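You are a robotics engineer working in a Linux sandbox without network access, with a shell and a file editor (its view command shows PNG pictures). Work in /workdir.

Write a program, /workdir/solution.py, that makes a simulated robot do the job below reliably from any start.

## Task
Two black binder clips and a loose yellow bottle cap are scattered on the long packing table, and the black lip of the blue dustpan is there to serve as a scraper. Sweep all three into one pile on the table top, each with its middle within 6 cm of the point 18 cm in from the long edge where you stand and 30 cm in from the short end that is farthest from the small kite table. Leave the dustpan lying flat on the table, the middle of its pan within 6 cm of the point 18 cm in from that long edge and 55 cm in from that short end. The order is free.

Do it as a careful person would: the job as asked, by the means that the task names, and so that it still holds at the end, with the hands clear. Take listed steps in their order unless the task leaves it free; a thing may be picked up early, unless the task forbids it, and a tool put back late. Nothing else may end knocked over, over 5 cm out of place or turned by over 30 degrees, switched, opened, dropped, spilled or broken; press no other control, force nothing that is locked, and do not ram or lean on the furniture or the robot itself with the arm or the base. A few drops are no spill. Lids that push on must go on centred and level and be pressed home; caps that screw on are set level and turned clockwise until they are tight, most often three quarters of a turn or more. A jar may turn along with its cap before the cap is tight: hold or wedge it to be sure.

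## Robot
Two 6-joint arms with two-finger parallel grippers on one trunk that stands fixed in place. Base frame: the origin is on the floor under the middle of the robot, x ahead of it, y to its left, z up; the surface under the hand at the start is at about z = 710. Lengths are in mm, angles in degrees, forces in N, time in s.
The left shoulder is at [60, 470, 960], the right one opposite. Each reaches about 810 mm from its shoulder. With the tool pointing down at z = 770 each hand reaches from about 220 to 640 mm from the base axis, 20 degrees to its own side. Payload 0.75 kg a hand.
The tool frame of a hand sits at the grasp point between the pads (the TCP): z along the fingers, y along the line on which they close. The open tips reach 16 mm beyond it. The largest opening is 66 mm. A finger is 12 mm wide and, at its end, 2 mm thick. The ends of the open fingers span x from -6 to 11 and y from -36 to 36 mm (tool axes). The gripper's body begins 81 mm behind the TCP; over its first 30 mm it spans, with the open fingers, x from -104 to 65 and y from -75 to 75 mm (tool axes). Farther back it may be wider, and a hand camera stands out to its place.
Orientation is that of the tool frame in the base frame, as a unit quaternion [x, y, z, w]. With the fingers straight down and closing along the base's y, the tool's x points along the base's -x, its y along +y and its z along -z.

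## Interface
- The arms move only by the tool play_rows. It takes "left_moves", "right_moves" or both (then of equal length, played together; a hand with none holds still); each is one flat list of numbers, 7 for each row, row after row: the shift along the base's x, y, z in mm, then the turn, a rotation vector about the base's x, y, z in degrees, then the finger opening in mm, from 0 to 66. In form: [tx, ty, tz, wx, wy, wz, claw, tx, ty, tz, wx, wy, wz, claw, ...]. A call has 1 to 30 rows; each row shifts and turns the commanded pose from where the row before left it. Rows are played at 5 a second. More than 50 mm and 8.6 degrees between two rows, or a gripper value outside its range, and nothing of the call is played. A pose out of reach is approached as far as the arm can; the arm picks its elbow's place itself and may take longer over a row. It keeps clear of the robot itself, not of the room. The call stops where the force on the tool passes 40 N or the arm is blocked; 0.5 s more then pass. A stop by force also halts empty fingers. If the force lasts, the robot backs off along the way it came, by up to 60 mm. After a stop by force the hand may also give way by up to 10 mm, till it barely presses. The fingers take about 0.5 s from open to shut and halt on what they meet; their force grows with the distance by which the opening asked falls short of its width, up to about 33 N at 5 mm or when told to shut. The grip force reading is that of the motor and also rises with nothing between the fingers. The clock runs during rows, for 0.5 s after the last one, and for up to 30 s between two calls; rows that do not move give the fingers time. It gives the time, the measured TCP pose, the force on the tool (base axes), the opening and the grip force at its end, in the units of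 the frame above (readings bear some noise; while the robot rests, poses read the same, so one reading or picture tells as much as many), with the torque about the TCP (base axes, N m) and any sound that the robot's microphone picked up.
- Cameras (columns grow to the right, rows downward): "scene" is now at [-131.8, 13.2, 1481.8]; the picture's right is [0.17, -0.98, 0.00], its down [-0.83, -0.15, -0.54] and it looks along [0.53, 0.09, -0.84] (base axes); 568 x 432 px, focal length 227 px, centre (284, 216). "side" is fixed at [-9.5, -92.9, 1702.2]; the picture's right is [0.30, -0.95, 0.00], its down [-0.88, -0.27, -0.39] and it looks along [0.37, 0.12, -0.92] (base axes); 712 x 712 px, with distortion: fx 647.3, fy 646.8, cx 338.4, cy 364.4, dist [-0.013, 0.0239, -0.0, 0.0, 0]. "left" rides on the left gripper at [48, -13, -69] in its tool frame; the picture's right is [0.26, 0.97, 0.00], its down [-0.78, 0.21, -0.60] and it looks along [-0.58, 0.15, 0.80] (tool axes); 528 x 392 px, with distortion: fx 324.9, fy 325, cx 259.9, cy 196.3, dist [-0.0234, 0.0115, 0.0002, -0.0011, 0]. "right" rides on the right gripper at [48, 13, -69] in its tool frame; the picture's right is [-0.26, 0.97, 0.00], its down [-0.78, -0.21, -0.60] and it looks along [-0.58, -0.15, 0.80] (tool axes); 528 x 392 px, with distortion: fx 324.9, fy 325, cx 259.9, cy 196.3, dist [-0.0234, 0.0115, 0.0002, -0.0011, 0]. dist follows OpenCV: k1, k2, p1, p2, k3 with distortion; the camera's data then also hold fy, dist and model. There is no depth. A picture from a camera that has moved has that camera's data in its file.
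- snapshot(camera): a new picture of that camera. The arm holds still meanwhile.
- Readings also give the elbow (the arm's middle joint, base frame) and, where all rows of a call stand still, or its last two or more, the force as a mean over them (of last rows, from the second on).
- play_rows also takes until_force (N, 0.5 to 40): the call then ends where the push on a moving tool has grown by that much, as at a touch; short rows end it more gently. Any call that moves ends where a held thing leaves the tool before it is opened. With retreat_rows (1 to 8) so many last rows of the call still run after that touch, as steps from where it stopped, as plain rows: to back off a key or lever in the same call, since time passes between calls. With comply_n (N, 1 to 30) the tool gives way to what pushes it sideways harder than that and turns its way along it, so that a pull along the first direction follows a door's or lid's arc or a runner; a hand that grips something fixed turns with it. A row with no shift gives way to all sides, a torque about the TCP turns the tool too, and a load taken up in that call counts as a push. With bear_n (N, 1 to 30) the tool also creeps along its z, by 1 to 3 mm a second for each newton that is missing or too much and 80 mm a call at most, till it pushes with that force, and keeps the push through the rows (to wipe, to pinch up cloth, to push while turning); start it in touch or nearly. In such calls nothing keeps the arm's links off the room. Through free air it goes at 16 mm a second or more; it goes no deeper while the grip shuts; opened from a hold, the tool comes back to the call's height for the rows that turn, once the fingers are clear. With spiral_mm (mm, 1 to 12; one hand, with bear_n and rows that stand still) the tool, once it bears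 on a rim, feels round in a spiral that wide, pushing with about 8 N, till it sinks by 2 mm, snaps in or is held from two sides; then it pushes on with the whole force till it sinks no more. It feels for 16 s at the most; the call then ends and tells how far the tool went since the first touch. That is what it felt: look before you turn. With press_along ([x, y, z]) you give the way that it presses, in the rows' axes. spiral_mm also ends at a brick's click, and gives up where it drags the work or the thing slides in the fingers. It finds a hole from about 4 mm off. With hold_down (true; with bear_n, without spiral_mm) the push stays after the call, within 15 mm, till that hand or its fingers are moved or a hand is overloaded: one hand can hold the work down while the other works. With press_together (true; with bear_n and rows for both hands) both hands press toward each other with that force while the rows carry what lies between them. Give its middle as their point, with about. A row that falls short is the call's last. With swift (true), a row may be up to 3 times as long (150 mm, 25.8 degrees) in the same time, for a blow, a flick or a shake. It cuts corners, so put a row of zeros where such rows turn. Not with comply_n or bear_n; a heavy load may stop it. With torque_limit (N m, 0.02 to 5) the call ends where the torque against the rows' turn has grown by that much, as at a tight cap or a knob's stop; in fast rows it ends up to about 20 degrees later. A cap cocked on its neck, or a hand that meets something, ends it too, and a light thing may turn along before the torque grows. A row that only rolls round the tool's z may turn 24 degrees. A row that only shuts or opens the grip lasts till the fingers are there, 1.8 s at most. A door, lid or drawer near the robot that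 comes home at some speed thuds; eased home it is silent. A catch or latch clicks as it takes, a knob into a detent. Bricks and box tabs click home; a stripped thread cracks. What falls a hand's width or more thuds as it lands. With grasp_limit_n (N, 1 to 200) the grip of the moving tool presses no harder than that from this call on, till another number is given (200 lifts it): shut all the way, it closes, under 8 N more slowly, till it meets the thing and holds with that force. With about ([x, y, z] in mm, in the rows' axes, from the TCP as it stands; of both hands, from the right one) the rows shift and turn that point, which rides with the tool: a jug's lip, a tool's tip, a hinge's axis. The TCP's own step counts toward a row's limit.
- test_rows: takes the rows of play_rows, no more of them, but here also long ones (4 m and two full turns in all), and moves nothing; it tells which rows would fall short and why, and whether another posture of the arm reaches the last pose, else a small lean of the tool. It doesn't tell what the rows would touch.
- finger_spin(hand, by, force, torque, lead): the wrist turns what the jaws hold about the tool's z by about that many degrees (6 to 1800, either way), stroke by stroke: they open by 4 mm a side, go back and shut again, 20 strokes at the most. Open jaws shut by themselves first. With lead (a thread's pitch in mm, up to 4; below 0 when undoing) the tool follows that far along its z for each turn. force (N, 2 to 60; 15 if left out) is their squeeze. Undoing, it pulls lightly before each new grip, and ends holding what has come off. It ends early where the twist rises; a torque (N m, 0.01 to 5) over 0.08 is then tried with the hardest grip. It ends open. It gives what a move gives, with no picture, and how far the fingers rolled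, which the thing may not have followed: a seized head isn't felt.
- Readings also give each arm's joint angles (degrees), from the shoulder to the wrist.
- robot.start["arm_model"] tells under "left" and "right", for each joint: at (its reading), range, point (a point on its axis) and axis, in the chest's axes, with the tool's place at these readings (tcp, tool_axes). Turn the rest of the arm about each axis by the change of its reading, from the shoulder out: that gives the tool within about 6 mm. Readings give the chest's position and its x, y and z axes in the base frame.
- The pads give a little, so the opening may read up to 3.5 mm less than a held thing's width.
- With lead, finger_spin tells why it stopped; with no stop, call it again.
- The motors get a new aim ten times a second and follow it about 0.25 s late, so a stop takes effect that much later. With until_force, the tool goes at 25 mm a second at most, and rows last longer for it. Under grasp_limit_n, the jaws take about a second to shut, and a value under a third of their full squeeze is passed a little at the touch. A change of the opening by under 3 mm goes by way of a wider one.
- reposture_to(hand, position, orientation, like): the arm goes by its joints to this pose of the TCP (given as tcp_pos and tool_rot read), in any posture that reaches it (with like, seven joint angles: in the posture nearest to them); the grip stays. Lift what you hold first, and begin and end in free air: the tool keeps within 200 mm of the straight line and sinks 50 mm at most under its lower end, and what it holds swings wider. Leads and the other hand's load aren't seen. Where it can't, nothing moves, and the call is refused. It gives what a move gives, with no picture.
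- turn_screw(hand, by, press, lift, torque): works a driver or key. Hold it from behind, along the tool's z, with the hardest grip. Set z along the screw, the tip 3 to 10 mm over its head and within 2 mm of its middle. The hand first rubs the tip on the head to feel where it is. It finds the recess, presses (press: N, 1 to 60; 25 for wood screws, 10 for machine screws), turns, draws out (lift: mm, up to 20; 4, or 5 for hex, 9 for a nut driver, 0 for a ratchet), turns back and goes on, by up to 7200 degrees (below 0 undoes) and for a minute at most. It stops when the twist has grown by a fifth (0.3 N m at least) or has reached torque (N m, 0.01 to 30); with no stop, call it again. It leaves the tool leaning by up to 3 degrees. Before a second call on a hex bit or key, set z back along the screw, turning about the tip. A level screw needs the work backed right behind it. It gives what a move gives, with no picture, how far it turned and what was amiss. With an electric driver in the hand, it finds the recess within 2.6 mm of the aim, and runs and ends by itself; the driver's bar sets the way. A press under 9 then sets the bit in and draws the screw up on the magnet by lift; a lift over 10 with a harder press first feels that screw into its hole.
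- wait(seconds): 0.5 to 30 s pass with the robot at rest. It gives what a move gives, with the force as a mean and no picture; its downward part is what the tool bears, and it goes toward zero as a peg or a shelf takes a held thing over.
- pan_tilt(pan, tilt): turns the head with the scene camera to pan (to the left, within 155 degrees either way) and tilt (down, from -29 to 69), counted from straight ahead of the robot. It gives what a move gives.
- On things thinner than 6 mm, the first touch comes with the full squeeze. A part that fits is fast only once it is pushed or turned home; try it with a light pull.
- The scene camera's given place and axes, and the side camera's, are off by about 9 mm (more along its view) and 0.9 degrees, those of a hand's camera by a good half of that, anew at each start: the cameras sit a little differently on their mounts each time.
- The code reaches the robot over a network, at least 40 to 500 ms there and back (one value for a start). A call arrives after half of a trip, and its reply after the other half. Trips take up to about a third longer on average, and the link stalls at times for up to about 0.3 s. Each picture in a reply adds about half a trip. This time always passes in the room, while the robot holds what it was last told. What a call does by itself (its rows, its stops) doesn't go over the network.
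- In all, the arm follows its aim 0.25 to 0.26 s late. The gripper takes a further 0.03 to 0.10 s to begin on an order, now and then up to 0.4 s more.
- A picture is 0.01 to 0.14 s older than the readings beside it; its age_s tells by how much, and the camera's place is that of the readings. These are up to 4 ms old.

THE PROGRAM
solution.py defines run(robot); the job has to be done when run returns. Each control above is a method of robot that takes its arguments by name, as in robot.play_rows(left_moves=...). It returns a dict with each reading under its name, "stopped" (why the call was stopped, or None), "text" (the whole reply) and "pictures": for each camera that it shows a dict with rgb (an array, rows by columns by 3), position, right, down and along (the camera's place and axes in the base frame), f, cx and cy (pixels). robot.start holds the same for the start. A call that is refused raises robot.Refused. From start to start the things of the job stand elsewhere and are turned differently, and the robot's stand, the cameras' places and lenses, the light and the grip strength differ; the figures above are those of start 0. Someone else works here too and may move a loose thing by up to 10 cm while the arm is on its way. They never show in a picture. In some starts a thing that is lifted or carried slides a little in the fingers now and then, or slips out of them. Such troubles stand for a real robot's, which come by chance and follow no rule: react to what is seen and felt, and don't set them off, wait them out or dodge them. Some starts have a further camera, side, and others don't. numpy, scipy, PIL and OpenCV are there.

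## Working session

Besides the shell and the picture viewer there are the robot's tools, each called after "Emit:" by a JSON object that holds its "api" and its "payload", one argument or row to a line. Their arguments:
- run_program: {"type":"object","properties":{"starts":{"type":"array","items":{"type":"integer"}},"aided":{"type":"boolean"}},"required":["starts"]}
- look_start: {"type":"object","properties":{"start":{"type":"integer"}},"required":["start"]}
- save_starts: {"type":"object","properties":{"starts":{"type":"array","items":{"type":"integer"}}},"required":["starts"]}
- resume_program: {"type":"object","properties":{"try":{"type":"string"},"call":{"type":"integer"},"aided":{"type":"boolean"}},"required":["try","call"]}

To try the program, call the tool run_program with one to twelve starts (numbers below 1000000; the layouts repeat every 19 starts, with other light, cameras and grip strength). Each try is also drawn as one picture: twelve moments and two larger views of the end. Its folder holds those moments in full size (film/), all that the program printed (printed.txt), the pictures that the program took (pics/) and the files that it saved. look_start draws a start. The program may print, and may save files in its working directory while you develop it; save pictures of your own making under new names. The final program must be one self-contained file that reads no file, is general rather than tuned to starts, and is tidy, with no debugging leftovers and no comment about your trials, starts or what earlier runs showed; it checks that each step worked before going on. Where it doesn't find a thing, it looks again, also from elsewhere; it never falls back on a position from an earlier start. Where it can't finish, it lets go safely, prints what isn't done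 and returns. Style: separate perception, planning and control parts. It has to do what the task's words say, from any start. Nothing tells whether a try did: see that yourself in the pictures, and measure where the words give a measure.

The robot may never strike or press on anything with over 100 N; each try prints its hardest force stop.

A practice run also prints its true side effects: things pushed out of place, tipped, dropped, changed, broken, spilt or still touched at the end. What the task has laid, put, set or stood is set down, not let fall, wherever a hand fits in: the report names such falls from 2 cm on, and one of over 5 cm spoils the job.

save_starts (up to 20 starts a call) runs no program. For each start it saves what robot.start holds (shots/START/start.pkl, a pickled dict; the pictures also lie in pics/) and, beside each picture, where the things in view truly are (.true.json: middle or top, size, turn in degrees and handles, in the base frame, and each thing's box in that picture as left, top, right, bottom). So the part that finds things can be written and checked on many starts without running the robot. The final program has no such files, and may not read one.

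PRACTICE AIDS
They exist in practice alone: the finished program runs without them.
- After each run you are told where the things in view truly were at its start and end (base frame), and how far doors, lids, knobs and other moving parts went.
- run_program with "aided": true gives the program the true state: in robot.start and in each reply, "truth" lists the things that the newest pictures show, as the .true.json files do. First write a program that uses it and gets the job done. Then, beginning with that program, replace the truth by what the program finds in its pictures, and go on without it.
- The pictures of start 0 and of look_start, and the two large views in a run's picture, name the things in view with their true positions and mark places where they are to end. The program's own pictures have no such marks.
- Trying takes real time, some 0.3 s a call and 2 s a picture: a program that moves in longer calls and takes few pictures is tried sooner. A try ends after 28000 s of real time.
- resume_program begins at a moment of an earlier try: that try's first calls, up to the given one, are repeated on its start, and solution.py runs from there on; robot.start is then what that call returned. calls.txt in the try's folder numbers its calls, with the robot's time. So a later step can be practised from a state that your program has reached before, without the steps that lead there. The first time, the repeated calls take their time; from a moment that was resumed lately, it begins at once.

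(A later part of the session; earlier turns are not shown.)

```bash
cd /workdir && cat src/30_control.py src/40_job.py
```

```text
# =============================================================================
# Control
# =============================================================================

ROW_LIMIT = (49.0, 8.4)     # mm and degrees for each row
FREE_PACE = (42.0, 7.5)
CARRY_PACE = (28.0, 6.0)
FINE_PACE = (13.0, 3.5)
ROWS_PER_CALL = 30
HEAD_ANGLES, HEAD_TILT = (0, 12, -12), 66

# Degrees by which the shoulder and the elbow stay behind their commands; the
# last two grow with the hand's distance from the shoulder, in mm.
FRICTION_LAG = np.array([0.65, 0.5])
FRICTION_LAG_PER_MM = np.array([0.0012, 0.0])
SAG_PER_MM = np.array([0.0031, 0.0])


class Setback(Exception):
    """A step did not work, and the job has to take it up anew."""


class GiveUp(Exception):
    """The job cannot go on."""


class Rig:
    """The robot, with its latest readings and its calibrated scene camera."""

    def __init__(self, robot):
        self.robot = robot
        self.readings = robot.start
        self.head_angle = self.head_camera = None
        self.arms = {hand: Arm(self, hand) for hand in HANDS}

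    def play(self, hand, rows):
        for first in range(0, len(rows), ROWS_PER_CALL):
            moves = np.ravel(rows[first:first + ROWS_PER_CALL]).tolist()
            try:
                self.readings = self.robot.play_rows(**{f"{hand}_moves": moves})
            except self.robot.Refused as refusal:
                raise Setback(f"a move of the {hand} arm was refused: {refusal}") from refusal
            if self.readings["stopped"]:
                raise Setback(f"the {hand} arm stopped: {self.readings['stopped']}")

    def view(self, camera):
        tools = [arm.tool for arm in self.arms.values() if arm.hand != camera]
        return View(self.robot.snapshot(camera=camera)["pictures"][camera], tools)

    def scene(self):
        view = self.view("scene")
        if self.head_camera is None:
            self.head_camera = calibrate_head(view)
        return view.seen_from(self.head_camera)

    def scenes(self):
        """Views from the head: as it stands, and then turned elsewhere."""
        for angle in sorted(HEAD_ANGLES, key=lambda angle: angle != self.head_angle):
            if angle != self.head_angle:
                self.readings = self.robot.pan_tilt(pan=angle, tilt=HEAD_TILT)
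                self.head_angle, self.head_camera = angle, None
            yield self.scene()


class Arm:
    """Moves one hand to true poses.

    The commands lead the soft joints by their usual lag, and each move starts
    from the measured pose, which takes up the rest. The readings' own error,
    once a camera has shown it, is kept in axes that turn with the arm.
    """

    def __init__(self, rig, hand):
        self.rig, self.hand = rig, hand
        self.opening = OPEN
        self.shift_error, self.turn_error = np.zeros(3), np.zeros(3)
        self.drive = np.zeros(2)    # the way that shoulder and elbow last ran, from -1 to 1
        self.finger_mask = View(rig.readings["pictures"][hand]).black
        self.parked = False

    def reading(self):
        readings = self.rig.readings
        return Pose(np.array(readings[f"{self.hand}_tcp_pos"], float),
                    Rotation.from_quat(readings[f"{self.hand}_tool_rot"]).as_matrix())

    def axes_at(self, tool):
        return turn("z", bearing(tool.pos - SHOULDER[self.hand]))

    def with_error(self, tool, sign):
        axes = sign * self.axes_at(tool)
        return tool.nudged(axes @ self.shift_error, axes @ self.turn_error, tool.pos)

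    @property
    def tool(self):
        return self.with_error(self.reading(), 1)

    def is_truly_at(self, tool):
        reading, axes = self.reading(), self.axes_at(tool)
        self.shift_error = (tool.pos - reading.pos) @ axes
        self.turn_error = to_rotvec(tool.rot @ reading.rot.T) @ axes

    def holds_handle(self):
        return self.opening == 0 and 14 < self.rig.readings[f"{self.hand}_opening"] < 32

    def command_for(self, tool):
        arm = posture(self.hand, tool)
        reach = length((tool.pos - SHOULDER[self.hand])[:2])
        lag = SAG_PER_MM * reach + self.drive * (FRICTION_LAG + FRICTION_LAG_PER_MM * reach)
        at_shoulder, at_elbow = np.outer(lag, at_height(heading(arm.swing - 90), 0.0))
        return tool.nudged(0, at_elbow, arm.elbow).nudged(0, at_shoulder, SHOULDER[self.hand])

    def rows_for(self, last, tool):
        before = self.command_for(last)
        old, new = posture(self.hand, last), posture(self.hand, tool)
        run = np.array([new.rise - old.rise, new.stretch - old.stretch])
        self.drive = np.clip(self.drive + run / 0.2, -1, 1)
        after = self.command_for(tool)
        step = np.array([after.pos - before.pos, to_rotvec(after.rot @ before.rot.T)])
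        count = int(np.max(length(step) / ROW_LIMIT)) + 1
        return [np.append(step / count, self.opening)] * count

    def move(self, waypoints, pace):
        rows, last = [], self.reading()
        for waypoint in waypoints:
            for tool in between(self.hand, last, self.with_error(waypoint, -1), *pace):
                rows += self.rows_for(last, tool)
                last = tool
        self.parked = False
        try:
            self.rig.play(self.hand, rows)
        except Setback:
            self.drive = np.array([-1.0, 0.0])      # a stop leaves the command with no lead
            raise
        if self.opening == 0 and not self.holds_handle():
            raise Setback("the dustpan left the fingers")

    def settle(self, tool, within=4.0, tries=2):
        for _ in range(tries):
            now = self.tool
            off = length(tool.pos - now.pos), 3 * length(to_rotvec(tool.rot @ now.rot.T))
            if max(off) > within:
                self.move([tool], FINE_PACE)

    def grip(self, opening):
        self.opening = opening
        self.rig.play(self.hand, [[0.0] * 6 + [opening]] * 3)

    def park(self):
        if not self.parked:
            self.move([raised(self.tool, lack(self.tool.pos[2], TABLE_Z + 140)), PARKED[self.hand]],
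                      FREE_PACE)
            self.parked = True

    def view(self):
        """A picture from the open hand. What is black in all of them is its fingers."""
        view = self.rig.view(self.hand)
        self.finger_mask = self.finger_mask & view.black
        return view


# =============================================================================
# The job
# =============================================================================

MAX_STEPS = 80
MAX_STROKES_IN_HOLD = 5


def merged(known, seen):
    """Sightings from one more view added to those from the views before."""
    known = list(known)
    earlier = list(known)
    for thing in seen:
        twins = [t for t in earlier if t.kind == thing.kind and length(t.xy - thing.xy) < 30]
        if twins:
            earlier = [t for t in earlier if t is not twins[0]]
        elif sum(t.kind == thing.kind for t in known) < LITTER.count(thing.kind):
            known.append(thing)
    return known


def recalling(earlier, thing):
    """A sighting with what earlier ones showed of its wires, if it has not moved since."""
    wires = thing.wires.intersection(*(t.wires for t in earlier if length(t.xy - thing.xy) < 6))
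    return replace(thing, wires=wires or thing.wires)


class Job:
    def __init__(self, robot):
        self.rig = Rig(robot)
        self.world = None
        self.clear_view = None      # the last look at the table with both hands away
        self.pan = None             # where the pan lay in it
        self.pan_was_set_down = True
        self.holder = None          # the arm that has the pan
        self.hinge = HANGING
        self.next_hand = "right"
        self.handed_over = False
        self.just_surprised = False
        self.missed_with_pan_up = False
        self.strokes = []
        self.strokes_in_hold = 0
        self.expected = []          # where the things should be after the last stroke

    # ------------------------------------------------------------ looking ---

    def hand_views(self, lookouts):
        """Views from the free hands: from where they are parked, then from elsewhere."""
        free = [arm for arm in self.rig.arms.values() if arm is not self.holder]
        for arm in free:
            arm.park()
            yield arm.view()
        for place, arm in itertools.product(lookouts, free):
            pose = lookout(arm.hand, *place)
            if self.holder is None or hands_gap(pose, self.holder.tool) > 20:
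                arm.move([pose], FREE_PACE)
                view = arm.view()
                arm.park()
                yield view

    def survey(self):
        """Find the table's corner. The plate hides its long edge from the head."""
        for scene in self.rig.scenes():
            if table := find_short_end(scene):
                break
        else:
            raise GiveUp("the table's end was not found")
        litter = find_litter(scene, table)
        for view in self.hand_views([LOW_LOOKOUT] + LOOKOUTS):
            found = register(view, table, litter, edge_known=False)
            if found:
                self.world = World(found[1], np.zeros(MAP_XY.shape[:2], int), litter)
                return
        raise GiveUp("the table's long edge was not found")

    def search(self, scene, known=()):
        """Look for the litter, from as many places as it takes."""
        table = self.world.table
        litter = merged(find_litter(scene, table), known)
        views = self.hand_views(LOOKOUTS)
        while len(litter) < len(LITTER) and (view := next(views, None)):
            found = register(view, table, litter, edge_known=True)
            if found:
                litter = merged(litter, find_litter(found[0], table))
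        return litter

    def look_with_free_hands(self):
        self.park_both()
        if self.world is None:
            self.survey()
        for scene in self.rig.scenes():
            self.clear_view, self.pan = scene, find_pan(scene)
            if self.pan is not None:
                break
        world = self.world
        world.litter = [recalling(world.litter, thing) for thing in self.search(self.clear_view)]
        self.expected = [thing.xy for thing in world.litter]
        if self.pan is not None:
            world.clutter = find_clutter(self.clear_view, world.table, world.litter, self.pan)

    def look_past_pan(self):
        """Find the litter while the pan is held, moving it out of the way as needed."""
        arm, places, litter = self.holder, self.expected, []
        scene = self.rig.scene()
        self.check_hold(scene)
        eye = scene.camera.pos
        for _ in range(2):
            if way := plan_stand_aside(self.world, arm.hand, arm.tool, self.hinge, eye, places):
                arm.move(way, CARRY_PACE)
                scene = self.rig.scene()
                self.check_hold(scene)
            litter = self.search(scene, litter)
            if len(litter) == len(LITTER):
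                break
            places = [thing.xy for thing in self.world.litter] + [self.held_pan().pos[:2]]
        self.world.litter = litter
        self.missed_with_pan_up = not self.world.all_found()
        self.expected = [thing.xy for thing in litter]

    def held_pan(self):
        return pan_held_by(self.holder.tool, self.hinge)

    def check_hold(self, scene):
        """See how the pan hangs now, since it may have slid in the fingers."""
        error = held_pan_error(scene, self.held_pan())
        if error is not None:
            shift, rotvec, swing = error
            tool = self.holder.tool
            self.holder.is_truly_at(tool.nudged(shift, rotvec, tool.pos))
            self.hinge += swing

    def hold_is_sound(self):
        return -8 < self.hinge < WIDEST_HINGE + 3

    def confirm_before_landing(self):
        """With the pan in the air, check the hold and that no thing has left its place."""
        scene = self.rig.scene()
        self.check_hold(scene)
        moved = any(all(length(seen.xy - thing.xy) > 26 for thing in self.world.litter)
                    for seen in find_litter(scene, self.world.table))
        self.just_surprised = moved and not self.just_surprised
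        if self.just_surprised:
            raise Setback("a thing is not where it was seen")

    def confirm_pan_stayed(self):
        before, now = (pan_mismatch(view, self.pan) for view in (self.clear_view, self.rig.scene()))
        if now > before + 0.01:
            raise Setback("the dustpan is not where it was seen")

    # ------------------------------------------------------------- acting ---

    def line_up(self, arm, grasp):
        """Bring the hand over the handle, and see from the pan where it truly is."""
        arm.move([raised(over(grasp, ABOVE_GRIP), 50), over(grasp, ABOVE_GRIP)], FREE_PACE)
        for distance in (ABOVE_GRIP, ABOVE_GRIP + 40):
            arm.settle(over(grasp, distance), within=12.0)
            self.confirm_pan_stayed()
            view = calibrate_hand(arm.view(), arm.reading(), arm.finger_mask)
            if tool := tool_over_pan(view, arm.reading(), self.pan):
                arm.is_truly_at(tool)
                return
        raise Setback("the dustpan is not under the hand")

    def take_hold(self, arm, grasp):
        self.line_up(arm, grasp)
        arm.move([over(grasp, 45), over(grasp, 25)], FINE_PACE)
        arm.move([grasp], FINE_PACE)
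        arm.settle(grasp, within=3.0)
        self.confirm_pan_stayed()
        self.holder = arm
        arm.grip(0.0)
        if not arm.holds_handle():
            raise Setback("the fingers missed the handle")

    def pull_out(self, arm, grasp, end):
        self.take_hold(arm, grasp)
        try:
            arm.move([end], FINE_PACE)
        finally:
            self.let_go()

    def pick_up(self, arm, rest):
        self.hinge, self.strokes_in_hold = HANGING, 0
        self.take_hold(arm, tool_holding(self.pan, rest.lean))
        stages = [tool for tool, _ in rest.stages(HANGING)]
        arm.move(stages[1:3], FINE_PACE)
        self.pan_was_set_down = False
        arm.move(stages[3:], FINE_PACE)

    def carry(self, tool):
        arm = self.holder
        way = plan_carry(arm.hand, arm.tool, tool, self.hinge)
        if way is None:
            raise Setback("there is no clear way for the dustpan")
        arm.move(way, CARRY_PACE)

    def sweep(self, stroke):
        self.strokes_in_hold += 1
        self.carry(stroke.stages(self.hinge)[0][0])
        self.confirm_before_landing()
        if not self.hold_is_sound():
            raise Setback("the dustpan has slid in the fingers")
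        self.strokes.append(stroke)
        self.expected = [thing.xy for thing in self.world.after(stroke).litter]
        stages = [tool for tool, _ in stroke.stages(self.hinge)]
        self.hinge -= 2 * PRESS
        for part in (stages[1:2], stages[2:4], stages[4:5], stages[5:6], stages[6:7], stages[7:]):
            self.holder.move(part, FINE_PACE)

    def lay_down(self, rest):
        self.carry(rest.stages(self.hinge)[-1][0])
        self.confirm_before_landing()
        self.next_hand, self.handed_over = OTHER[self.holder.hand], True
        self.lower(rest)
        self.let_go()

    def lower(self, rest):
        stages = [tool for tool, _ in rest.stages(self.hinge)][::-1]
        for part in (stages[1:3], stages[3:5], [raised(stages[5], -3)]):
            self.holder.move(part, FINE_PACE)
        self.pan_was_set_down = True

    def let_go(self):
        arm = self.holder
        arm.grip(OPEN)
        self.holder = None
        arm.is_truly_at(arm.reading())
        rise = lack(arm.tool.pos[2], TABLE_Z + GRIP[2] + ABOVE_GRIP)
        arm.move([over(arm.tool, rise)], CARRY_PACE)

    def lift_clear(self):
        """Get the lip off the table again after a move that was cut short."""
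        pan, tool = self.held_pan(), self.holder.tool
        if pan.pos[2] < TABLE_Z + CLEARANCE / 2:
            outward = lack(pan.points(PAN_POINTS)[:, 0].min(), PLATE_FRONT + 2 * PLATE_GAP)
            shift = [outward, 0.0, TABLE_Z + 2 * CLEARANCE - pan.pos[2]]
            self.holder.move([Pose(tool.pos + shift, tool.rot)], FINE_PACE)

    def park_both(self):
        for arm in self.rig.arms.values():
            arm.park()

    # ----------------------------------------------------------- deciding ---

    def best_stroke(self, hand, hinge=HANGING):
        """A hand's next stroke. Once the pan has changed hands, it does so less readily."""
        loyalty = 60 if self.handed_over else 30
        return StrokePlanner(hand, hinge, loyalty, self.strokes).next_stroke(self.world)

    def sweeper(self, first):
        """The hand that has a stroke to make with a fresh grip, or None."""
        return next((hand for hand in (first, OTHER[first]) if self.best_stroke(hand)), None)

    def best_rest(self, taker):
        """Where to lay the pan for a taker (None: for good), or else for any hand."""
        hand = self.holder.hand
        rests = (plan_lay_down(self.world, hand, self.hinge, who)
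                 for who in (taker, OTHER[hand], hand))
        return next(filter(None, rests), None)

    def step_with_pan(self):
        """Make one stroke, or lay the pan down: at its goal, or to be taken again."""
        self.lift_clear()
        self.look_past_pan()
        world, hand, hinge = self.world, self.holder.hand, self.hinge
        grip_is_good = self.strokes_in_hold < MAX_STROKES_IN_HOLD and self.hold_is_sound()
        if grip_is_good and (stroke := self.best_stroke(hand, hinge)):
            self.sweep(stroke)
        elif rest := self.best_rest(self.sweeper(OTHER[hand])):
            self.lay_down(rest)
        elif stroke := StrokePlanner(hand, hinge, np.inf, self.strokes).next_stroke(world):
            self.sweep(stroke)
        else:
            raise GiveUp("no stroke is left and there is no room for the dustpan")

    def step_without_pan(self):
        """Look at everything and pick the pan up. Returns False if it is no longer needed."""
        self.look_with_free_hands()
        if self.pan is None:
            raise GiveUp("the dustpan is not seen lying on the table")
        sweeper = self.sweeper(self.next_hand) if self.world.strays() else None
        laid = self.pan_was_set_down and self.world.pan_in_place(self.pan)
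        may_cover_a_thing = not self.world.all_found() and not self.missed_with_pan_up
        if sweeper is None and laid and not may_cover_a_thing:
            return False
        first = sweeper or self.next_hand
        for hand in (first, OTHER[first]):
            if rest := plan_pick_up(self.world, hand, self.pan):
                self.pick_up(self.rig.arms[hand], rest)
                return True
        for hand in (first, OTHER[first]):
            if pull := plan_pull_out(self.world, hand, self.pan):
                self.pull_out(self.rig.arms[hand], *pull)
                return True
        raise GiveUp("the dustpan's handle is out of reach")

    def work(self):
        for _ in range(MAX_STEPS):
            try:
                if self.holder is not None and not self.holder.holds_handle():
                    self.let_go()
                if self.holder is not None:
                    self.step_with_pan()
                elif not self.step_without_pan():
                    return
            except Setback as setback:
                print(f"Trying again: {setback}")
        raise GiveUp("too many attempts were needed")

    def leave_safely(self):
        """Put the pan down if it is still held, and take the hands away."""
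        if self.holder is not None and self.holder.holds_handle():
            self.lift_clear()
            arm, pan, rest = self.holder, self.held_pan(), self.best_rest(None)
            above = rest and rest.stages(self.hinge)[-1][0]
            way = above and plan_carry(arm.hand, arm.tool, above, self.hinge)
            arm.move(way or [], CARRY_PACE)
            self.lower(rest if way else Rest(pan.pos[:2], pan.yaw, 8.0, 0.0))
        if self.holder is not None:
            self.let_go()
        self.park_both()
        if self.world is not None:
            self.look_with_free_hands()

    def not_done(self):
        """What the last look showed to be left, in words."""
        if self.world is None:
            return ["nothing has been swept, and the dustpan has not been moved"]
        left = [f"a {thing.kind} is not in the pile" for thing in self.world.strays()]
        if not self.world.all_found():
            left.append("not all three things were found")
        if self.holder is not None or self.pan is None or not self.world.pan_in_place(self.pan):
            left.append("the dustpan does not lie at its place")
        return left


def run(robot):
    job = Job(robot)
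    try:
        job.work()
    except GiveUp as reason:
        print(f"Stopping, as {reason}.")
        for _ in range(3):
            try:
                job.leave_safely()
                break
            except Setback as setback:
                print(f"While stopping, {setback}.")
    if left := job.not_done():
        print(f"Not done: {'; '.join(left)}.")
    else:
        print("The clips and the cap are in the pile, and the dustpan lies at its place.")
```

```bash
cd /workdir && cat dev/build.sh dev/opt.py dev/slv2.py dev/ed.py; ls dev; cat runs/033_start475035/dbg.txt | cut -c1-220 | head -120; ls runs/033_start475035
```

```text
#!/bin/bash
# build.sh [dev]: join the parts; with "dev", add the logging wrapper
cd /workdir; cat src/[0-9]*.py > dev/sol.py; cp dev/sol.py solution.py
[ "$1" = dev ] && cat dev/wrap.py >> solution.py
exit 0
from rp import *
from data import XE,YE
import glob,os,pickle
from multiprocessing import Pool
def world(run):
    s=int(run.split('start')[1])%19; T=Table(np.array([XE[s],YE[s]]),0.); v=View(pic(run,'005_scene')); v=v.seen_from(calibrate_head(v)); L=find_litter(v,T)
    return s,run,World(T,find_clutter(v,T,L,find_pan(v)),L)
def txt(W,w,h,s): return '%4d %s %s%s c%d f%d t%d cl%d'%(w,h[0],'B' if s.bank else '','drag' if s.drawn else 'push',wrap(s.course),wrap(s.front),s.travel,-clutter_score(W,s[None])[0])
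def one(a):
    s,run,W=a; t=min([t for t in W.litter if t.kind=='clip'],key=lambda t:length(t.xy-W.pile-[110,90]))
    W=replace(W,litter=[t,Sighting('cap',W.pile+[-23,-4],1),Sighting('clip',W.pile+[-2,-19],1,frozenset(range(0,360,15)))]); P=StrokePlanner('left',40,60 if s!=16 else 0,[])
    o=list(P.direct(W,0))
    if all(w<work_left(W,t,t.xy)-GOOD_ENOUGH for w,*_ in o): o+=P.detours(W,0)
    o.sort(key=lambda o:-o[0]); return '%d %s %s '%(s,run[:3],(t.xy-W.pile).round())+' | '.join(txt(W,*q) for q in o[:3])
if __name__=='__main__':
    with Pool(2) as P:
        if not os.path.exists('opt.pkl'):
            runs=[d[8:] for d in sorted(glob.glob('../runs/0[2-9]*_start*')) if os.path.exists(d+'/pics/006_left.png') and int(d.split('start')[1])%19 in (4,7,10,11,16)]
            pickle.dump(sorted(P.map(world,runs),key=lambda a:a[:2]),open('opt.pkl','wb'))
        print('\n'.join(P.map(one,pickle.load(open('opt.pkl','rb')))))
from slv import *
def im(run):
    s=int(run.split('start')[1])%19; T=Table(np.array([XE[s],YE[s]]),0.); G=T.corner+[1050,0]-4.*np.moveaxis(np.indices((240,100)),0,-1)
    N=[os.path.basename(f)[:-4] for f in sorted(glob.glob(f'../runs/{run}/pics/*_scene.png'))][1:]
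    cam=calibrate_head(View(pic(run,N[0]))); V=[View(pic(run,n)).seen_from(cam) for n in (N[0],N[-1])]
    a,b=(((1-v.sample(v.warmth,at_height(G,TABLE_Z)))*700).clip(0,255) for v in V)
    return np.dstack([a,b,b]).astype(np.uint8)
if __name__=='__main__':
    runs=[d[8:] for d in sorted(glob.glob('../runs/0[2-9]*_start*')) if os.path.exists(d+'/pics/006_left.png')]
    runs=sorted([r for r in runs if int(r.split('start')[1])%19 in (3,4,7,10,11,12,14,16,17)],key=lambda r:int(r.split('start')[1])%19)
    with Pool(2) as P: mont(P.map(im,runs),17,labels=[str(int(r.split('start')[1])%19)+' r'+r[:3] for r in runs])
def edit(p,*pairs):
    p='/workdir/'+p; s=open(p).read()
    for a,b in zip(pairs[::2],pairs[1::2]):
        assert s.count(a)==1,(s.count(a),a)
        s=s.replace(a,b)
    open(p,'w').write(s)
base.py
build.sh
cal.py
cal2.py
clear.py
crop.py
d1.py
data.py
ed.py
ends.py
feat.npy
fing.py
fits
fs.py
fs2.py
fs3.py
fs4.py
harvest.py
hc.pkl
hc.py
hd.pkl
hd.py
hd2.py
ident.py
ident2.py
ident3.py
judge.py
lay.py
lay.txt
lay0.txt
lay1.txt
low.py
mkset.py
mont.py
moved.py
moved0.txt
moved1.txt
movedA.txt
movedB.txt
nudge.py
opt.pkl
opt.py
ov.py
ov2.py
panfit.py
piles.pkl
plate.py
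reg.pkl
reg.py
reg2.py
reg_new.pkl
reg_old.pkl
rp.py
seq.py
seq2.py
seq3.py
set.pkl
short.py
shove.py
show.sh
sim.py
sim1.txt
sim2.py
sim2A.txt
sim2B.txt
sim2C.txt
simA.txt
simB.txt
simC.txt
simD0.txt
simD1.txt
slv.py
slv2.py
sol.py
sol_old.py
solution_v5_plain.py
solution_v7_plain.py
solution_v8_plain.py
solution_v9_plain.py
src_v1
src_v2
src_v3
src_v4
src_v5
src_v6
src_v7
src_v8
src_v9
stress.py
strokes.py
t.py
t.txt
t1.py
t2.py
t3.py
t4.py
t5.py
tb2.png
tb2.py
tb3.png
tbias.py
tf.py
tilt.py
tl.py
tl_old.py
top_A.pkl
top_B.pkl
top_new.pkl
top_old.pkl
tp.py
util.py
v0.py
v1.py
wb.py
wb2.py
wd.py
wd2.py
wd3.py
wd4.py
wd5.py
wd6.py
wd7.py
wires.pkl
wires.py
wires2.pkl
worlds.pkl
wrap.py
  5   9.7 TABLE pile (352.8,89.3) yaw 0.27
  6   9.7 SEEN cap(272,-20):136/46 clip(506,101):153/53 clip(259,324):252/33
  6   9.7 PICK right lean 8 slide 35 pan lip (311,-222) yaw 89.4 true (310,-223) 89.7
  9  22.4   over (-2.1,1.1,1.2) (-0.1,0.9,-4.9)
 13  30.1     r 3 tcp(309,-456,749) op21 F6 lip(310,-223) z(0,0) y89 p0 rel(0,-8,0) g(-234,-1,39) l(270,-20) b(252,314) b(494,98)
 14  32.0     r 5 tcp(349,-452,774) op21 F13 lip(348,-224) z(1,1) y90 p5 rel(-1,-14,0) g(-234,-1,39)
 15  36.1     r 16 tcp(344,-399,941) op21 F12 lip(344,-215) z(77,77) y89 p30 rel(0,-38,-1) g(-237,0,39)
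 16  36.1   hold (4.2,1.9,-7.0) (-0.0,-1.3,0.8) hinge 38.7
 16  36.1 SEEN cap(272,-21):136/46 clip(506,101):153/53 clip(259,323):252/33
 16  36.1 LAY right lip (354,-279) yaw -90 lean 8 slide (0)
 17  52.3     r 30 tcp(356,-112,946) op21 F21 lip(374,-300) z(87,84) y-85 p29 rel(-1,-38,1) g(-239,-1,38)
 18  53.4     r 1 tcp(356,-102,947) op21 F23 lip(357,-290) z(85,85) y-89 p29 rel(0,-38,0) g(-239,0,39)
 19  53.4   hold (-3.7,-7.5,9.2) (0.0,-1.9,-0.0) hinge 39.8
 20  57.5     r 12 tcp(358,-69,822) op21 F21 lip(353,-283) z(0,1) y-91 p17 rel(0,-26,1) g(-238,0,40)
 21  59.9     r 7 tcp(357,-41,754) op21 F24 lip(354,-276) z(0,0) y-90 p0 rel(0,-9,1) g(-236,-1,41)
 22  61.0     r 1 tcp(358,-38,751) op21 F22 lip(355,-274) z(0,0) y-90 p0 rel(0,-7,1) g(-236,-1,41)
 23  62.7     r 3 tcp(357,-37,747) op66 F12 lip(355,-273) z(0,0) y-90 p0 rel(1,-8,1) g(-237,-2,37)
 26  70.7 SEEN cap(271,-21):136/46 clip(506,101):153/53 clip(259,324):252/33
 26  70.7 PICK left lean 24 slide 0 pan lip (356,-270) yaw -90.8 true (355,-273) -91.0
 29  79.3   over (1.8,7.5,-0.3) (-0.4,-0.1,-0.3)
 33  87.2     l 3 tcp(357,-46,752) op22 F12 lip(357,-273) z(0,0) y-90 p0 rel(0,-24,0) g(-228,-4,42)
 34  88.7     l 3 tcp(357,-46,769) op22 F11 lip(356,-271) z(0,0) y-90 p4 rel(0,-28,0) g(-228,-3,43)
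 35  92.0     l 12 tcp(357,-64,899) op21 F12 lip(353,-272) z(77,77) y-91 p17 rel(0,-41,1) g(-232,-2,43)
 36  92.0   hold (-4.8,-5.2,0.4) (-0.0,-1.8,-0.3) hinge 42.7
 37  94.5     l 4 tcp(402,-4,936) op21 F32 lip(389,-190) z(77,85) y-92 p27 rel(2,-41,2) g(-233,-1,43)
 38  94.5   hold (-0.9,-0.7,1.8) (0.0,1.2,-0.7) hinge 42.4
 38  94.5 SEEN cap(272,-20):136/46 clip(506,100):153/53 clip(259,324):252/33
 38  94.5 SWEEP left drag (186,304)->(327,275) yaw 179 pitch 39 skew 11 bank 0 score 55 exp (272,-20) (506,100) (348,311)
 39 104.8     l 27 tcp(383,304,952) op21 F17 lip(214,301) z(76,68) y179 p35 rel(-2,-40,-1) g(-236,1,42)
 40 104.8   hold (-0.7,-5.1,0.7) (-0.5,0.0,1.1) hinge 39.8
 41 107.1     l 3 tcp(367,310,920) op21 F17 lip(209,312) z(32,28) y178 p38 rel(-2,-40,1) g(-236,1,42)
 42 109.0     l 5 tcp(346,309,887) op22 F16 lip(185,313) z(2,0) y178 p37 rel(-1,-34,1) g(-235,2,43)
 43 111.2     l 6 tcp(416,292,885) op22 F15 lip(255,296) z(0,0) y179 p36 rel(0,-32,1) g(-234,1,43) l(270,-20) b(280,311) b(494,98)
 44 113.3     l 6 tcp(487,279,887) op22 F17 lip(327,283) z(2,0) y178 p37 rel(0,-31,0) g(-234,2,43) l(270,-20) b(352,300) b(494,98)
 45 114.6     l 2 tcp(468,287,885) op22 F20 lip(305,292) z(0,0) y178 p36 rel(-1,-31,1) g(-235,2,44) l(270,-20) b(353,300) b(494,98)
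 46 117.1     l 8 tcp(467,282,955) op22 F11 lip(289,287) z(90,87) y178 p30 rel(-1,-31,1) g(-233,1,43)
 47 117.1   hold (2.9,2.3,-2.9) (0.7,-0.0,0.7) hinge 29.9
 48 119.3     l 3 tcp(518,281,977) op22 F10 lip(386,283) z(71,67) y178 p45 rel(-1,-31,1) g(-234,1,44)
 49 119.3   hold (1.3,-0.2,2.2) (1.4,-0.0,1.9) hinge 31.6
 49 119.3 SEEN cap(272,-21):136/46 clip(360,310):221/34 clip(506,101):153/34
 49 119.3 SWEEP left drag (275,-86)->(341,29) yaw -119 pitch 31 skew 0 bank 0 score 139 exp (331,82) (360,310) (506,101)
 50 127.1     l 11 tcp(424,78,956) op22 F29 lip(320,-67) z(88,95) y-123 p30 rel(0,-29,4) g(-232,0,44)
 51 127.1   hold (0.1,6.5,-1.5) (0.7,1.2,-3.5) hinge 30.0
 52 130.0     l 6 tcp(391,68,894) op22 F28 lip(301,-80) z(22,26) y-119 p31 rel(0,-31,1) g(-232,1,45)
 53 131.7     l 4 tcp(366,65,871) op22 F20 lip(281,-84) z(0,0) y-119 p32 rel(1,-29,0) g(-231,1,46)
 54 133.8     l 6 tcp(394,125,864) op22 F22 lip(304,-29) z(0,0) y-119 p29 rel(0,-23,0) g(-230,1,45) l(292,23) b(353,300) b(494,98)
 55 136.0     l 6 tcp(431,182,864) op22 F18 lip(343,28) z(0,0) y-119 p29 rel(0,-21,-1) g(-230,2,45) l(331,80) b(353,300) b(494,98)
 56 137.3     l 2 tcp(425,166,867) op22 F19 lip(338,12) z(4,1) y-119 p30 rel(0,-22,-1) g(-231,2,45)
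 57 140.4     l 11 tcp(420,161,937) op22 F12 lip(331,2) z(77,76) y-119 p29 rel(-1,-38,0) g(-233,0,43)
 58 140.4   hold (0.1,-1.7,0.5) (-0.5,-0.8,0.3) hinge 38.7
 59 143.2     l 6 tcp(520,279,969) op22 F24 lip(452,157) z(67,64) y-119 p43 rel(-1,-38,0) g(-235,1,44)
 60 143.2   hold (-1.2,0.6,-1.5) (-0.5,-0.9,-1.0) hinge 38.1
 60 143.2 SEEN cap(332,79):23/46 clip(359,310):220/53 clip(508,101):155/33
 60 143.2 SWEEP left drag (331,374)->(313,112) yaw 107 pitch 47 skew 21 bank 0 score 164 exp (332,79) (367,109) (508,101)
 61 154.7     l 30 tcp(411,258,970) op22 F20 lip(459,359) z(54,45) y60 p51 rel(0,-45,-1) g(-235,-1,42)
 62 157.5     l 8 tcp(381,251,972) op22 F17 lip(334,353) z(57,44) y108 p51 rel(-1,-43,-2) g(-236,0,42)
 63 157.5   hold (-1.3,-5.1,1.5) (0.4,-1.1,1.7) hinge 43.4
 64 159.8     l 3 tcp(377,254,940) op22 F3 lip(328,375) z(37,22) y106 p46 rel(-4,-43,-1) g(-236,0,42)
 65 161.7     l 5 tcp(373,254,909) op22 F16 lip(323,378) z(7,-5) y107 p45 rel(-3,-39,-1) g(-235,-1,42)
 66 164.8     l 11 tcp(368,122,908) op21 F18 lip(319,255) z(12,0) y106 p43 rel(-3,-34,-1) g(-236,1,42) l(331,80) b(369,229) b(494,98)
 67 167.9     l 11 tcp(358,-11,908) op21 F25 lip(311,123) z(11,1) y106 p43 rel(-2,-33,-1) g(-235,2,42) l(331,80) b(362,98) b(494,98)
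 68 169.2     l 2 tcp(354,11,905) op21 F27 lip(305,151) z(13,2) y106 p41 rel(-3,-32,-1) g(-235,2,42)
 69 171.5     l 7 tcp(361,12,970) op21 F15 lip(308,165) z(91,78) y105 p36 rel(-3,-32,0) g(-235,1,43)
 70 171.5   hold (0.9,1.5,-0.3) (-0.4,1.2,-1.3) hinge 34.1
 71 174.4     l 6 tcp(401,160,946) op21 F24 lip(342,334) z(87,75) y106 p29 rel(-2,-34,-1) g(-236,0,43)
 72 174.4   hold (-0.1,-2.0,-0.8) (-0.3,1.2,0.6) hinge 36.8
 72 174.4 SEEN cap(333,80):22/46 clip(354,110):21/47 clip(505,101):152/53
 72 174.4 SWEEP left push (511,158)->(502,69) yaw -95 pitch 39 skew 0 bank 0 score -60 exp (333,80) (354,110) (501,56)
 73 183.7     l 30 tcp(515,299,961) op21 F24 lip(555,151) z(65,73) y-72 p39 rel(1,-37,1) g(-234,0,44)
 74 185.4     l 4 tcp(530,318,963) op21 F25 lip(509,165) z(76,67) y-99 p38 rel(-4,-36,3) g(-234,1,44)
 75 185.4   hold (-3.1,4.1,0.7) (0.1,0.8,-1.4) hinge 36.0
 76 187.9     l 4 tcp(530,318,920) op21 F5 lip(512,167) z(24,28) y-95 p39 rel(1,-37,0) g(-234,0,44)
 77 189.6     l 4 tcp(535,312,892) op21 F21 lip(523,158) z(0,1) y-93 p38 rel(2,-33,-1) g(-233,1,45)
 78 191.4     l 4 tcp(528,271,889) op21 F23 lip(514,117) z(1,0) y-95 p37 rel(0,-29,-1) g(-232,1,46) l(331,80) b(362,98) b(492,86)
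 79 193.1     l 4 tcp(523,224,889) op21 F24 lip(509,70) z(0,0) y-94 p38 rel(0,-28,0) g(-232,1,46) l(331,80) b(362,98) b(488,59)
 80 194.4     l 2 tcp(521,243,885) op21 F28 lip(504,84) z(0,3) y-94 p35 rel(0,-26,-1) g(-231,1,46) l(331,80) b(362,98) b(488,58)
 81 196.9     l 8 tcp(528,247,971) op22 F11 lip(510,90) z(84,85) y-95 p37 rel(1,-27,0) g(-232,0,46)
 82 196.9   hold (-6.1,0.1,3.1) (-0.1,-0.6,0.8) hinge 27.8
 83 198.9     l 2 tcp(532,278,980) op22 F9 lip(517,145) z(73,75) y-95 p44 rel(0,-28,2) g(-233,0,47)
 84 198.9   hold (2.3,0.8,-1.5) (-0.0,-0.2,-0.5) hinge 29.1
 84 198.9 SEEN cap(333,80):22/46 clip(356,110):20/48 clip(501,54):152/53
 84 198.9 SWEEP left drag (560,-29)->(370,-15) yaw -15 pitch 31 skew -11 bank 5 score 94 exp (333,80) (356,110) (370,71)
 85 205.8     l 14 tcp(397,33,966) op22 F30 lip(557,-29) z(77,105) y-15 p33 rel(1,-31,0) g(-234,-2,44)
 86 205.8   hold (-0.9,-2.7,-0.7) (-1.0,0.3,0.1) hinge 30.5
 87 208.5     l 5 tcp(398,32,903) op22 F22 lip(561,-25) z(20,41) y-14 p32 rel(0,-32,0) g(-233,-2,44)
 88 210.4     l 5 tcp(401,27,882) op22 F28 lip(565,-31) z(0,23) y-15 p31 rel(-1,-29,0) g(-232,-3,44)
 89 212.9     l 8 tcp(307,41,871) op21 F26 lip(482,-10) z(0,15) y-13 p29 rel(-1,-23,-1) g(-234,-3,44) l(331,80) b(362,98) b(447,60)
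 90 215.5     l 8 tcp(208,42,876) op22 F21 lip(380,-9) z(0,17) y-13 p30 rel(-1,-23,-2) g(-235,-3,43) l(318,86) b(351,100) b(350,62)
 91 216.8     l 2 tcp(229,36,877) op22 F18 lip(400,-17) z(0,21) y-14 p30 rel(-1,-24,-1) g(-234,-3,44) l(318,86) b(350,100) b(349,61)
 92 220.0     l 11 tcp(231,40,949) op21 F12 lip(394,-11) z(58,75) y-14 p34 rel(-1,-43,-1) g(-239,-3,45)
 93 220.0   hold (5.5,-3.0,-4.9) (1.2,-0.3,0.8) hinge 43.4
 94 222.6     l 4 tcp(321,39,964) op21 F25 lip(456,1) z(54,59) y-14 p44 rel(1,-43,1) g(-239,-2,44)
 95 222.6   hold (-3.2,-0.7,3.6) (0.0,-0.0,0.3) hinge 43.5
 95 222.6 SEEN cap(321,85):32/46 clip(364,59):32/49 clip(350,113):23/45
 95 222.6 LAY left lip (385,-275) yaw -75 lean 24 slide (0)
 96 226.7     l 11 tcp(336,-72,900) op21 F24 lip(390,-275) z(74,69) y-76 p18 rel(-2,-42,2) g(-236,-3,45)
 97 226.7   hold (1.5,0.6,3.5) (0.1,-0.4,0.5) hinge 43.2
 98 230.2     l 9 tcp(332,-66,801) op22 F7 lip(389,-279) z(0,0) y-76 p11 rel(0,-36,0) g(-234,-4,44)
 99 232.2     l 5 tcp(328,-52,755) op22 F8 lip(391,-274) z(0,0) y-75 p0 rel(0,-24,0) g(-231,-5,45)
100 233.3     l 1 tcp(330,-53,754) op22 F12 lip(395,-276) z(0,0) y-74 p0 rel(0,-25,0) g(-231,-5,44)
101 235.8     l 3 tcp(329,-54,755) op66 F1 lip(395,-276) z(0,0) y-74 p0 rel(0,-25,0) g(-231,-5,45)
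104 241.1 SEEN cap(320,85):32/46 clip(349,113):23/45 clip(363,59):31/33
104 241.1 PRINT The clips and the cap are in the pile, and the dustpan lies at its place.
104 241.1 END l(318,86) b(350,100) b(349,61) pan middle (9,3)
calls.txt
dbg.txt
film
film.png
log.pkl
pics
printed.txt
solution.py
```

```bash
cd /workdir && cat runs/033_start475035/printed.txt | tail -30; cat dev/slv.py dev/rp.py dev/seq3.py; ls -d runs/*start* | awk -F'start' '{ if ($2%19==16) print $0}'
```

```text
The clips and the cap are in the pile, and the dustpan lies at its place.
from rp import *
from data import XE,YE
import glob,os
from multiprocessing import Pool
def sleeves(v,T):
    w=ndimage.gaussian_filter(v.sample(v.warmth,at_height(G,TABLE_Z)),2); m=(w<.85)&(T.inset(G)>10)&(T.from_end(G)<330)&(ndimage.minimum_filter(v.sample(v.light,at_height(G,TABLE_Z)),5)>.7)&(abs(v.sample(v.greenness,at_height(G,TABLE_Z)))<.05)
    l,n=ndimage.label(ndimage.binary_opening(m,np.ones((12,12)))); o=[]
    for k in range(1,n+1):
        p=G[l==k]
        if np.ptp(p[:,0])>400:
            x0=p[:,0].min(); o.append((x0,p[abs(p[:,0]-x0-375)<150].mean(0)[1],len(p)*4/np.ptp(p[:,0])))
    return np.array(sorted(o,key=lambda q:q[1]))
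G=np.array([200,-100])+2.*np.moveaxis(np.indices((560,350)),0,-1)
def one(run):
    s=int(run.split('start')[1])%19; T=Table(np.array([XE[s],YE[s]]),0.)
    N=[os.path.basename(f)[:-4] for f in sorted(glob.glob(f'../runs/{run}/pics/*_scene.png'))][1:]
    cam=calibrate_head(View(pic(run,N[0]))); a,b=(sleeves(View(pic(run,n)).seen_from(cam),T) for n in (N[0],N[-1]))
    return s,run,(round(length((a-b)[:,:2]).max()) if a.shape==b.shape and len(a) else '?')
if __name__=='__main__':
    runs=[d[8:] for d in sorted(glob.glob('../runs/0[2-9]*_start*')) if os.path.exists(d+'/pics/006_left.png')]
    with Pool(2) as P: R=P.map(one,runs)
    for s in range(19): print(s,[r[2] for r in R if r[0]==s])
from sol import *
import json,sys
from PIL import Image
from data import mont
def pic(run,n):
    p=json.load(open(f'/workdir/runs/{run}/pics/{n}.json')); p['rgb']=np.array(Image.open(f'/workdir/runs/{run}/pics/{n}.png').convert('RGB')); return p
def show(p,v,pan,px,k=5):
    sh=pan_shapes(v,pan); c=np.vstack(sh); lo=np.maximum(c.min(0).astype(int)-12,0); hi=c.max(0).astype(int)+12
    im=cv2.resize(p['rgb'][lo[1]:hi[1],lo[0]:hi[0]],None,fx=k,fy=k,interpolation=cv2.INTER_CUBIC)
    T=lambda q:np.round((q-lo+0.5)*k-0.5).astype(np.int32)
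    for s in sh: cv2.polylines(im,[cv2.convexHull(T(s))],True,(0,255,0),1)
    for q in T(px): cv2.circle(im,q.tolist(),1,(255,0,0),-1)
    return im
if __name__=='__main__':
    ims=[]
    for n in sys.argv[2:]:
        p=pic(sys.argv[1],n+'_scene'); v=View(p); c=calibrate_head(v); print(n,'cal',((c.pos-v.camera.pos)@c.rot).round(1),to_rotvec(c.rot@v.camera.rot.T).round(2)); scene=v.seen_from(c)
        blue=blue_on_table(scene); middle=scene.ground(np.argwhere(blue).mean(0)[::-1],TABLE_Z+20); R=[]
        for yaw in range(0,360,30):
            pan_at=lambda x:pan_pose(middle+x[:2]+145*heading(yaw+x[2]),wrap(yaw+x[2]))
            x,share=match_outline(scene,blue,pan_at,[40,40,20],(5,0.7)); R.append((share,pan_mismatch(scene,pan_at(x)),pan_at(x)))
        R.sort(key=lambda r:3*r[1]-r[0]); print(blue.sum(),[(round(r[0],2),round(float(r[1]),3),round(float(r[2].yaw))) for r in R[:6]])
        ims.append(show(p,scene,R[0][2],zero_crossings(pan_background(scene,blue),ndimage.binary_dilation(blue,iterations=2))))
    mont(ims,2)
# seq3.py RUN [first last]: wide top views whenever the things have moved
from rp import *
from data import XE,YE
import glob,os
run=sys.argv[1]; s=int(run.split('start')[1])%19; T=Table(np.array([XE[s],YE[s]]),0.); pile=T.place(*PILE_PLACE)
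a,b=map(int,sys.argv[2:4]) if len(sys.argv)>2 else (1,9999)
N=[os.path.basename(f)[:-4] for f in sorted(glob.glob(f'../runs/{run}/pics/*_scene.png'))][1:]
cam=calibrate_head(View(pic(run,N[0])))
ims=[];lab=[];last=None
G=pile+np.moveaxis(np.indices((280,360)),0,-1)*-2.0+[380,290]
for n in N:
    if not a<=int(n[:3])<=b: continue
    p=pic(run,n); v=View(p).seen_from(cam); L=find_litter(v,T)
    same=last is not None and len(L)==3 and all(min(length(t.xy-u.xy) for u in last)<3.5 for t in L)
    print(n,[(t.kind,(t.xy-pile).round().astype(int).tolist()) for t in L],'same' if same else '')
    if len(sys.argv)<3 and (len(L)<3 or same): continue
    last=L or None
    o=np.dstack([v.sample(p['rgb'][...,k],at_height(G,LITTER_Z)) for k in range(3)]); w=v.sample(v.warmth,at_height(G,LITTER_Z)); o[...,2]+=np.clip((0.95-w)*200,0,50)*(o[...,0]>100); o=o.clip(0,255).astype(np.uint8).copy()
    cv2.circle(o,(145,190),30,(255,255,255))
    ims.append(o); lab.append(n[:3])
mont(ims[:20],5,labels=lab)
runs/010_start111
runs/013_start16
runs/014_start16
runs/015_start111
runs/015_start16
runs/018_start3816
runs/019_start5716
runs/021_start7616
runs/022_start9516
runs/024_start190016
runs/025_start16
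runs/026_start380016
runs/027_start570016
runs/030_start760016
runs/032_start475016
runs/032_start475035
runs/032_start475054
runs/033_start475035
```

View /workdir/runs/033_start475035/film.png

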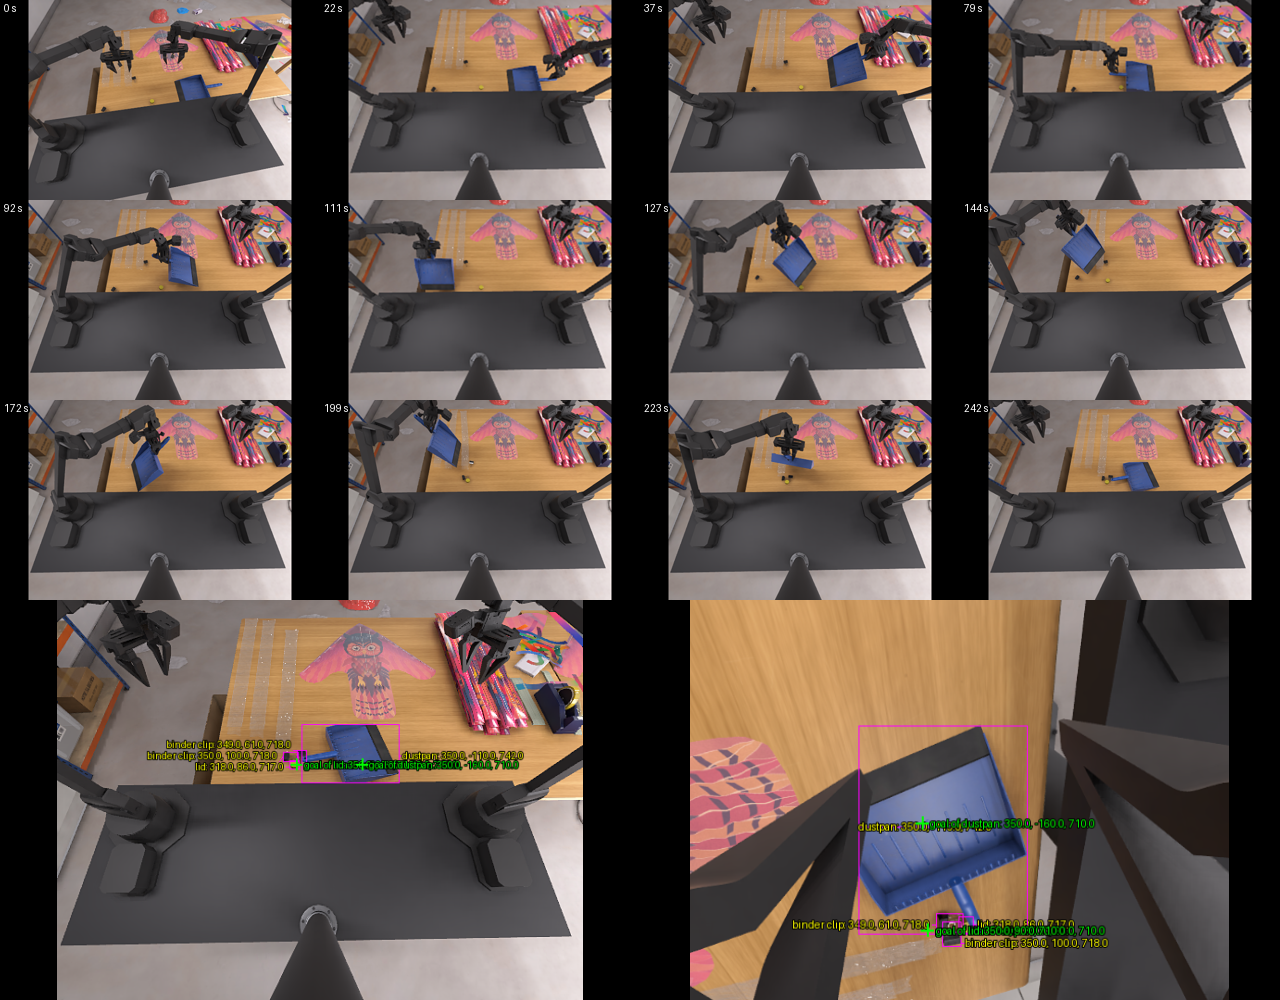

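```bash
cd /workdir/dev && python3 seq3.py 033_start475035 >/dev/null; grep -h "SWEEP" ../runs/0{15_start16,25_start16,26_start380016,27_start570016,24_start190016,22_start9516,21_start7616}/dbg.txt 2>/dev/null | cut -c1-170; python3 opt.py | grep '^16'
```

```text
 38  77.5 SWEEP left drag (307,418)->(413,156) yaw 111 pitch 47 skew 0 bank 5 score 190 exp (273,-21) (508,101) (349,101)
 49 100.9 SWEEP left drag (269,-85)->(348,24) yaw -126 pitch 31 skew 0 bank 0 score 140 exp (341,74) (508,102) (358,119)
 61 124.3 SWEEP left push (455,165)->(446,79) yaw -95 pitch 47 skew 0 bank 0 score -53 exp (340,73) (504,57) (355,72)
 72 138.0 SWEEP left drag (599,80)->(424,145) yaw -20 pitch 31 skew 0 bank -5 score 36 exp (330,60) (356,73) (369,101)
 38  84.5 SWEEP left drag (186,304)->(327,274) yaw 179 pitch 39 skew 11 bank 0 score 56 exp (272,-21) (507,100) (348,310)
 50 108.3 SWEEP left drag (268,-86)->(345,21) yaw -125 pitch 31 skew 0 bank 0 score 142 exp (341,75) (358,305) (508,101)
 61 129.1 SWEEP left drag (420,372)->(412,126) yaw 88 pitch 47 skew 0 bank 5 score 124 exp (342,70) (352,109) (508,101)
 73 156.1 SWEEP left push (518,155)->(501,65) yaw -89 pitch 39 skew 11 bank 0 score -78 exp (340,68) (357,102) (501,52)
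 82 174.5 SWEEP left drag (563,-63)->(368,-14) yaw -14 pitch 31 skew 0 bank 5 score 113 exp (340,68) (366,69) (357,101)
112 230.6 SWEEP right push (268,38)->(309,38) yaw 0 pitch 55 skew 0 bank 0 score 65 exp (330,74) (341,111) (367,66)
123 244.9 SWEEP right push (369,-31)->(322,24) yaw 130 pitch 39 skew 0 bank 0 score 77 exp (335,63) (374,86) (347,114)
 37  74.9 SWEEP left drag (185,338)->(327,310) yaw 179 pitch 39 skew 11 bank 0 score 55 exp (271,-20) (506,101) (347,311)
 49  97.0 SWEEP left drag (328,372)->(313,105) yaw 107 pitch 47 skew 21 bank 0 score 172 exp (271,-20) (367,103) (506,101)
 61 122.5 SWEEP left drag (267,-85)->(342,16) yaw -126 pitch 31 skew 0 bank 0 score 141 exp (339,70) (506,101) (353,112)
 73 145.7 SWEEP left push (512,159)->(503,69) yaw -95 pitch 39 skew 0 bank 0 score -48 exp (338,67) (502,56) (354,112)
101 196.1 SWEEP right drag (539,98)->(463,-26) yaw 58 pitch 31 skew 0 bank 0 score -95 exp (338,67) (353,111) (451,-45)
112 214.8 SWEEP right push (415,-152)->(296,5) yaw 127 pitch 47 skew 0 bank 0 score 152 exp (338,67) (352,64) (353,111)
141 267.4 SWEEP left push (350,203)->(341,121) yaw -96 pitch 47 skew 0 bank 0 score 107 exp (332,71) (340,108) (362,67)
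150 279.9 SWEEP left drag (384,-32)->(372,50) yaw -92 pitch 31 skew -11 bank 0 score 109 exp (317,93) (370,73) (340,108)
 40  94.5 SWEEP right drag (227,1)->(320,-46) yaw 153 pitch 39 skew 0 bank 0 score -17 exp (352,-62) (259,324) (507,100)
 52 122.2 SWEEP right push (351,-98)->(353,50) yaw 89 pitch 47 skew 0 bank 0 score 169 exp (353,71) (259,324) (507,100)
 84 189.8 SWEEP left drag (186,303)->(328,275) yaw 179 pitch 39 skew 11 bank 0 score 44 exp (357,65) (507,100) (348,311)
 95 212.3 SWEEP left drag (335,372)->(314,112) yaw 106 pitch 47 skew 21 bank 0 score 166 exp (357,65) (368,108) (507,101)
107 242.0 SWEEP left push (501,166)->(460,85) yaw -116 pitch 39 skew 0 bank 0 score -93 exp (356,64) (361,110) (486,58)
117 262.7 SWEEP left drag (542,-27)->(368,-15) yaw -15 pitch 39 skew -11 bank 5 score 87 exp (353,65) (370,70) (361,110)
 37  79.6 SWEEP left drag (186,338)->(327,309) yaw 179 pitch 39 skew 11 bank 0 score 45 exp (272,-20) (506,100) (348,310)
 48 101.6 SWEEP left drag (312,378)->(318,120) yaw 91 pitch 47 skew 0 bank 0 score 209 exp (272,-20) (353,102) (507,100)
 60 127.7 SWEEP left drag (270,-81)->(345,19) yaw -127 pitch 39 skew 0 bank 0 score 138 exp (339,69) (509,88) (362,118)
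 72 152.0 SWEEP left drag (588,140)->(401,160) yaw -5 pitch 39 skew 0 bank -5 score 29 exp (337,63) (363,118) (374,102)
 83 171.5 SWEEP left drag (265,177)->(333,121) yaw 151 pitch 47 skew 11 bank 0 score 89 exp (337,63) (363,103) (348,111)
16 021 [157.  11.]    0 l push c-96 f-96 t90 cl74 |  -27 l push c-96 f-96 t135 cl111 |  -31 l push c-116 f-116 t90 cl105
16 022 [157.  11.]    5 l push c-96 f-96 t90 cl74 |  -22 l push c-96 f-96 t135 cl111 |  -26 l push c-116 f-116 t90 cl105
16 024 [157.  11.]    1 l push c-96 f-96 t90 cl75 |  -23 l push c-96 f-96 t135 cl112 |  -27 l push c-116 f-116 t90 cl106
16 025 [157.  11.]    1 l push c-96 f-96 t90 cl75 |  -23 l push c-96 f-96 t135 cl112 |  -69 l push c-116 f-116 t90 cl106
16 026 [157.  10.]   -4 l push c-96 f-96 t90 cl75 |  -28 l push c-96 f-96 t135 cl113 |  -34 l push c-116 f-116 t90 cl107
16 027 [156.  11.]    1 l push c-95 f-95 t90 cl75 |  -23 l push c-95 f-95 t135 cl112 |  -26 l push c-115 f-115 t90 cl106
16 030 [159.  12.]    1 l push c-95 f-95 t90 cl74 |  -23 l push c-95 f-95 t135 cl112 |  -28 l push c-115 f-115 t90 cl106
```

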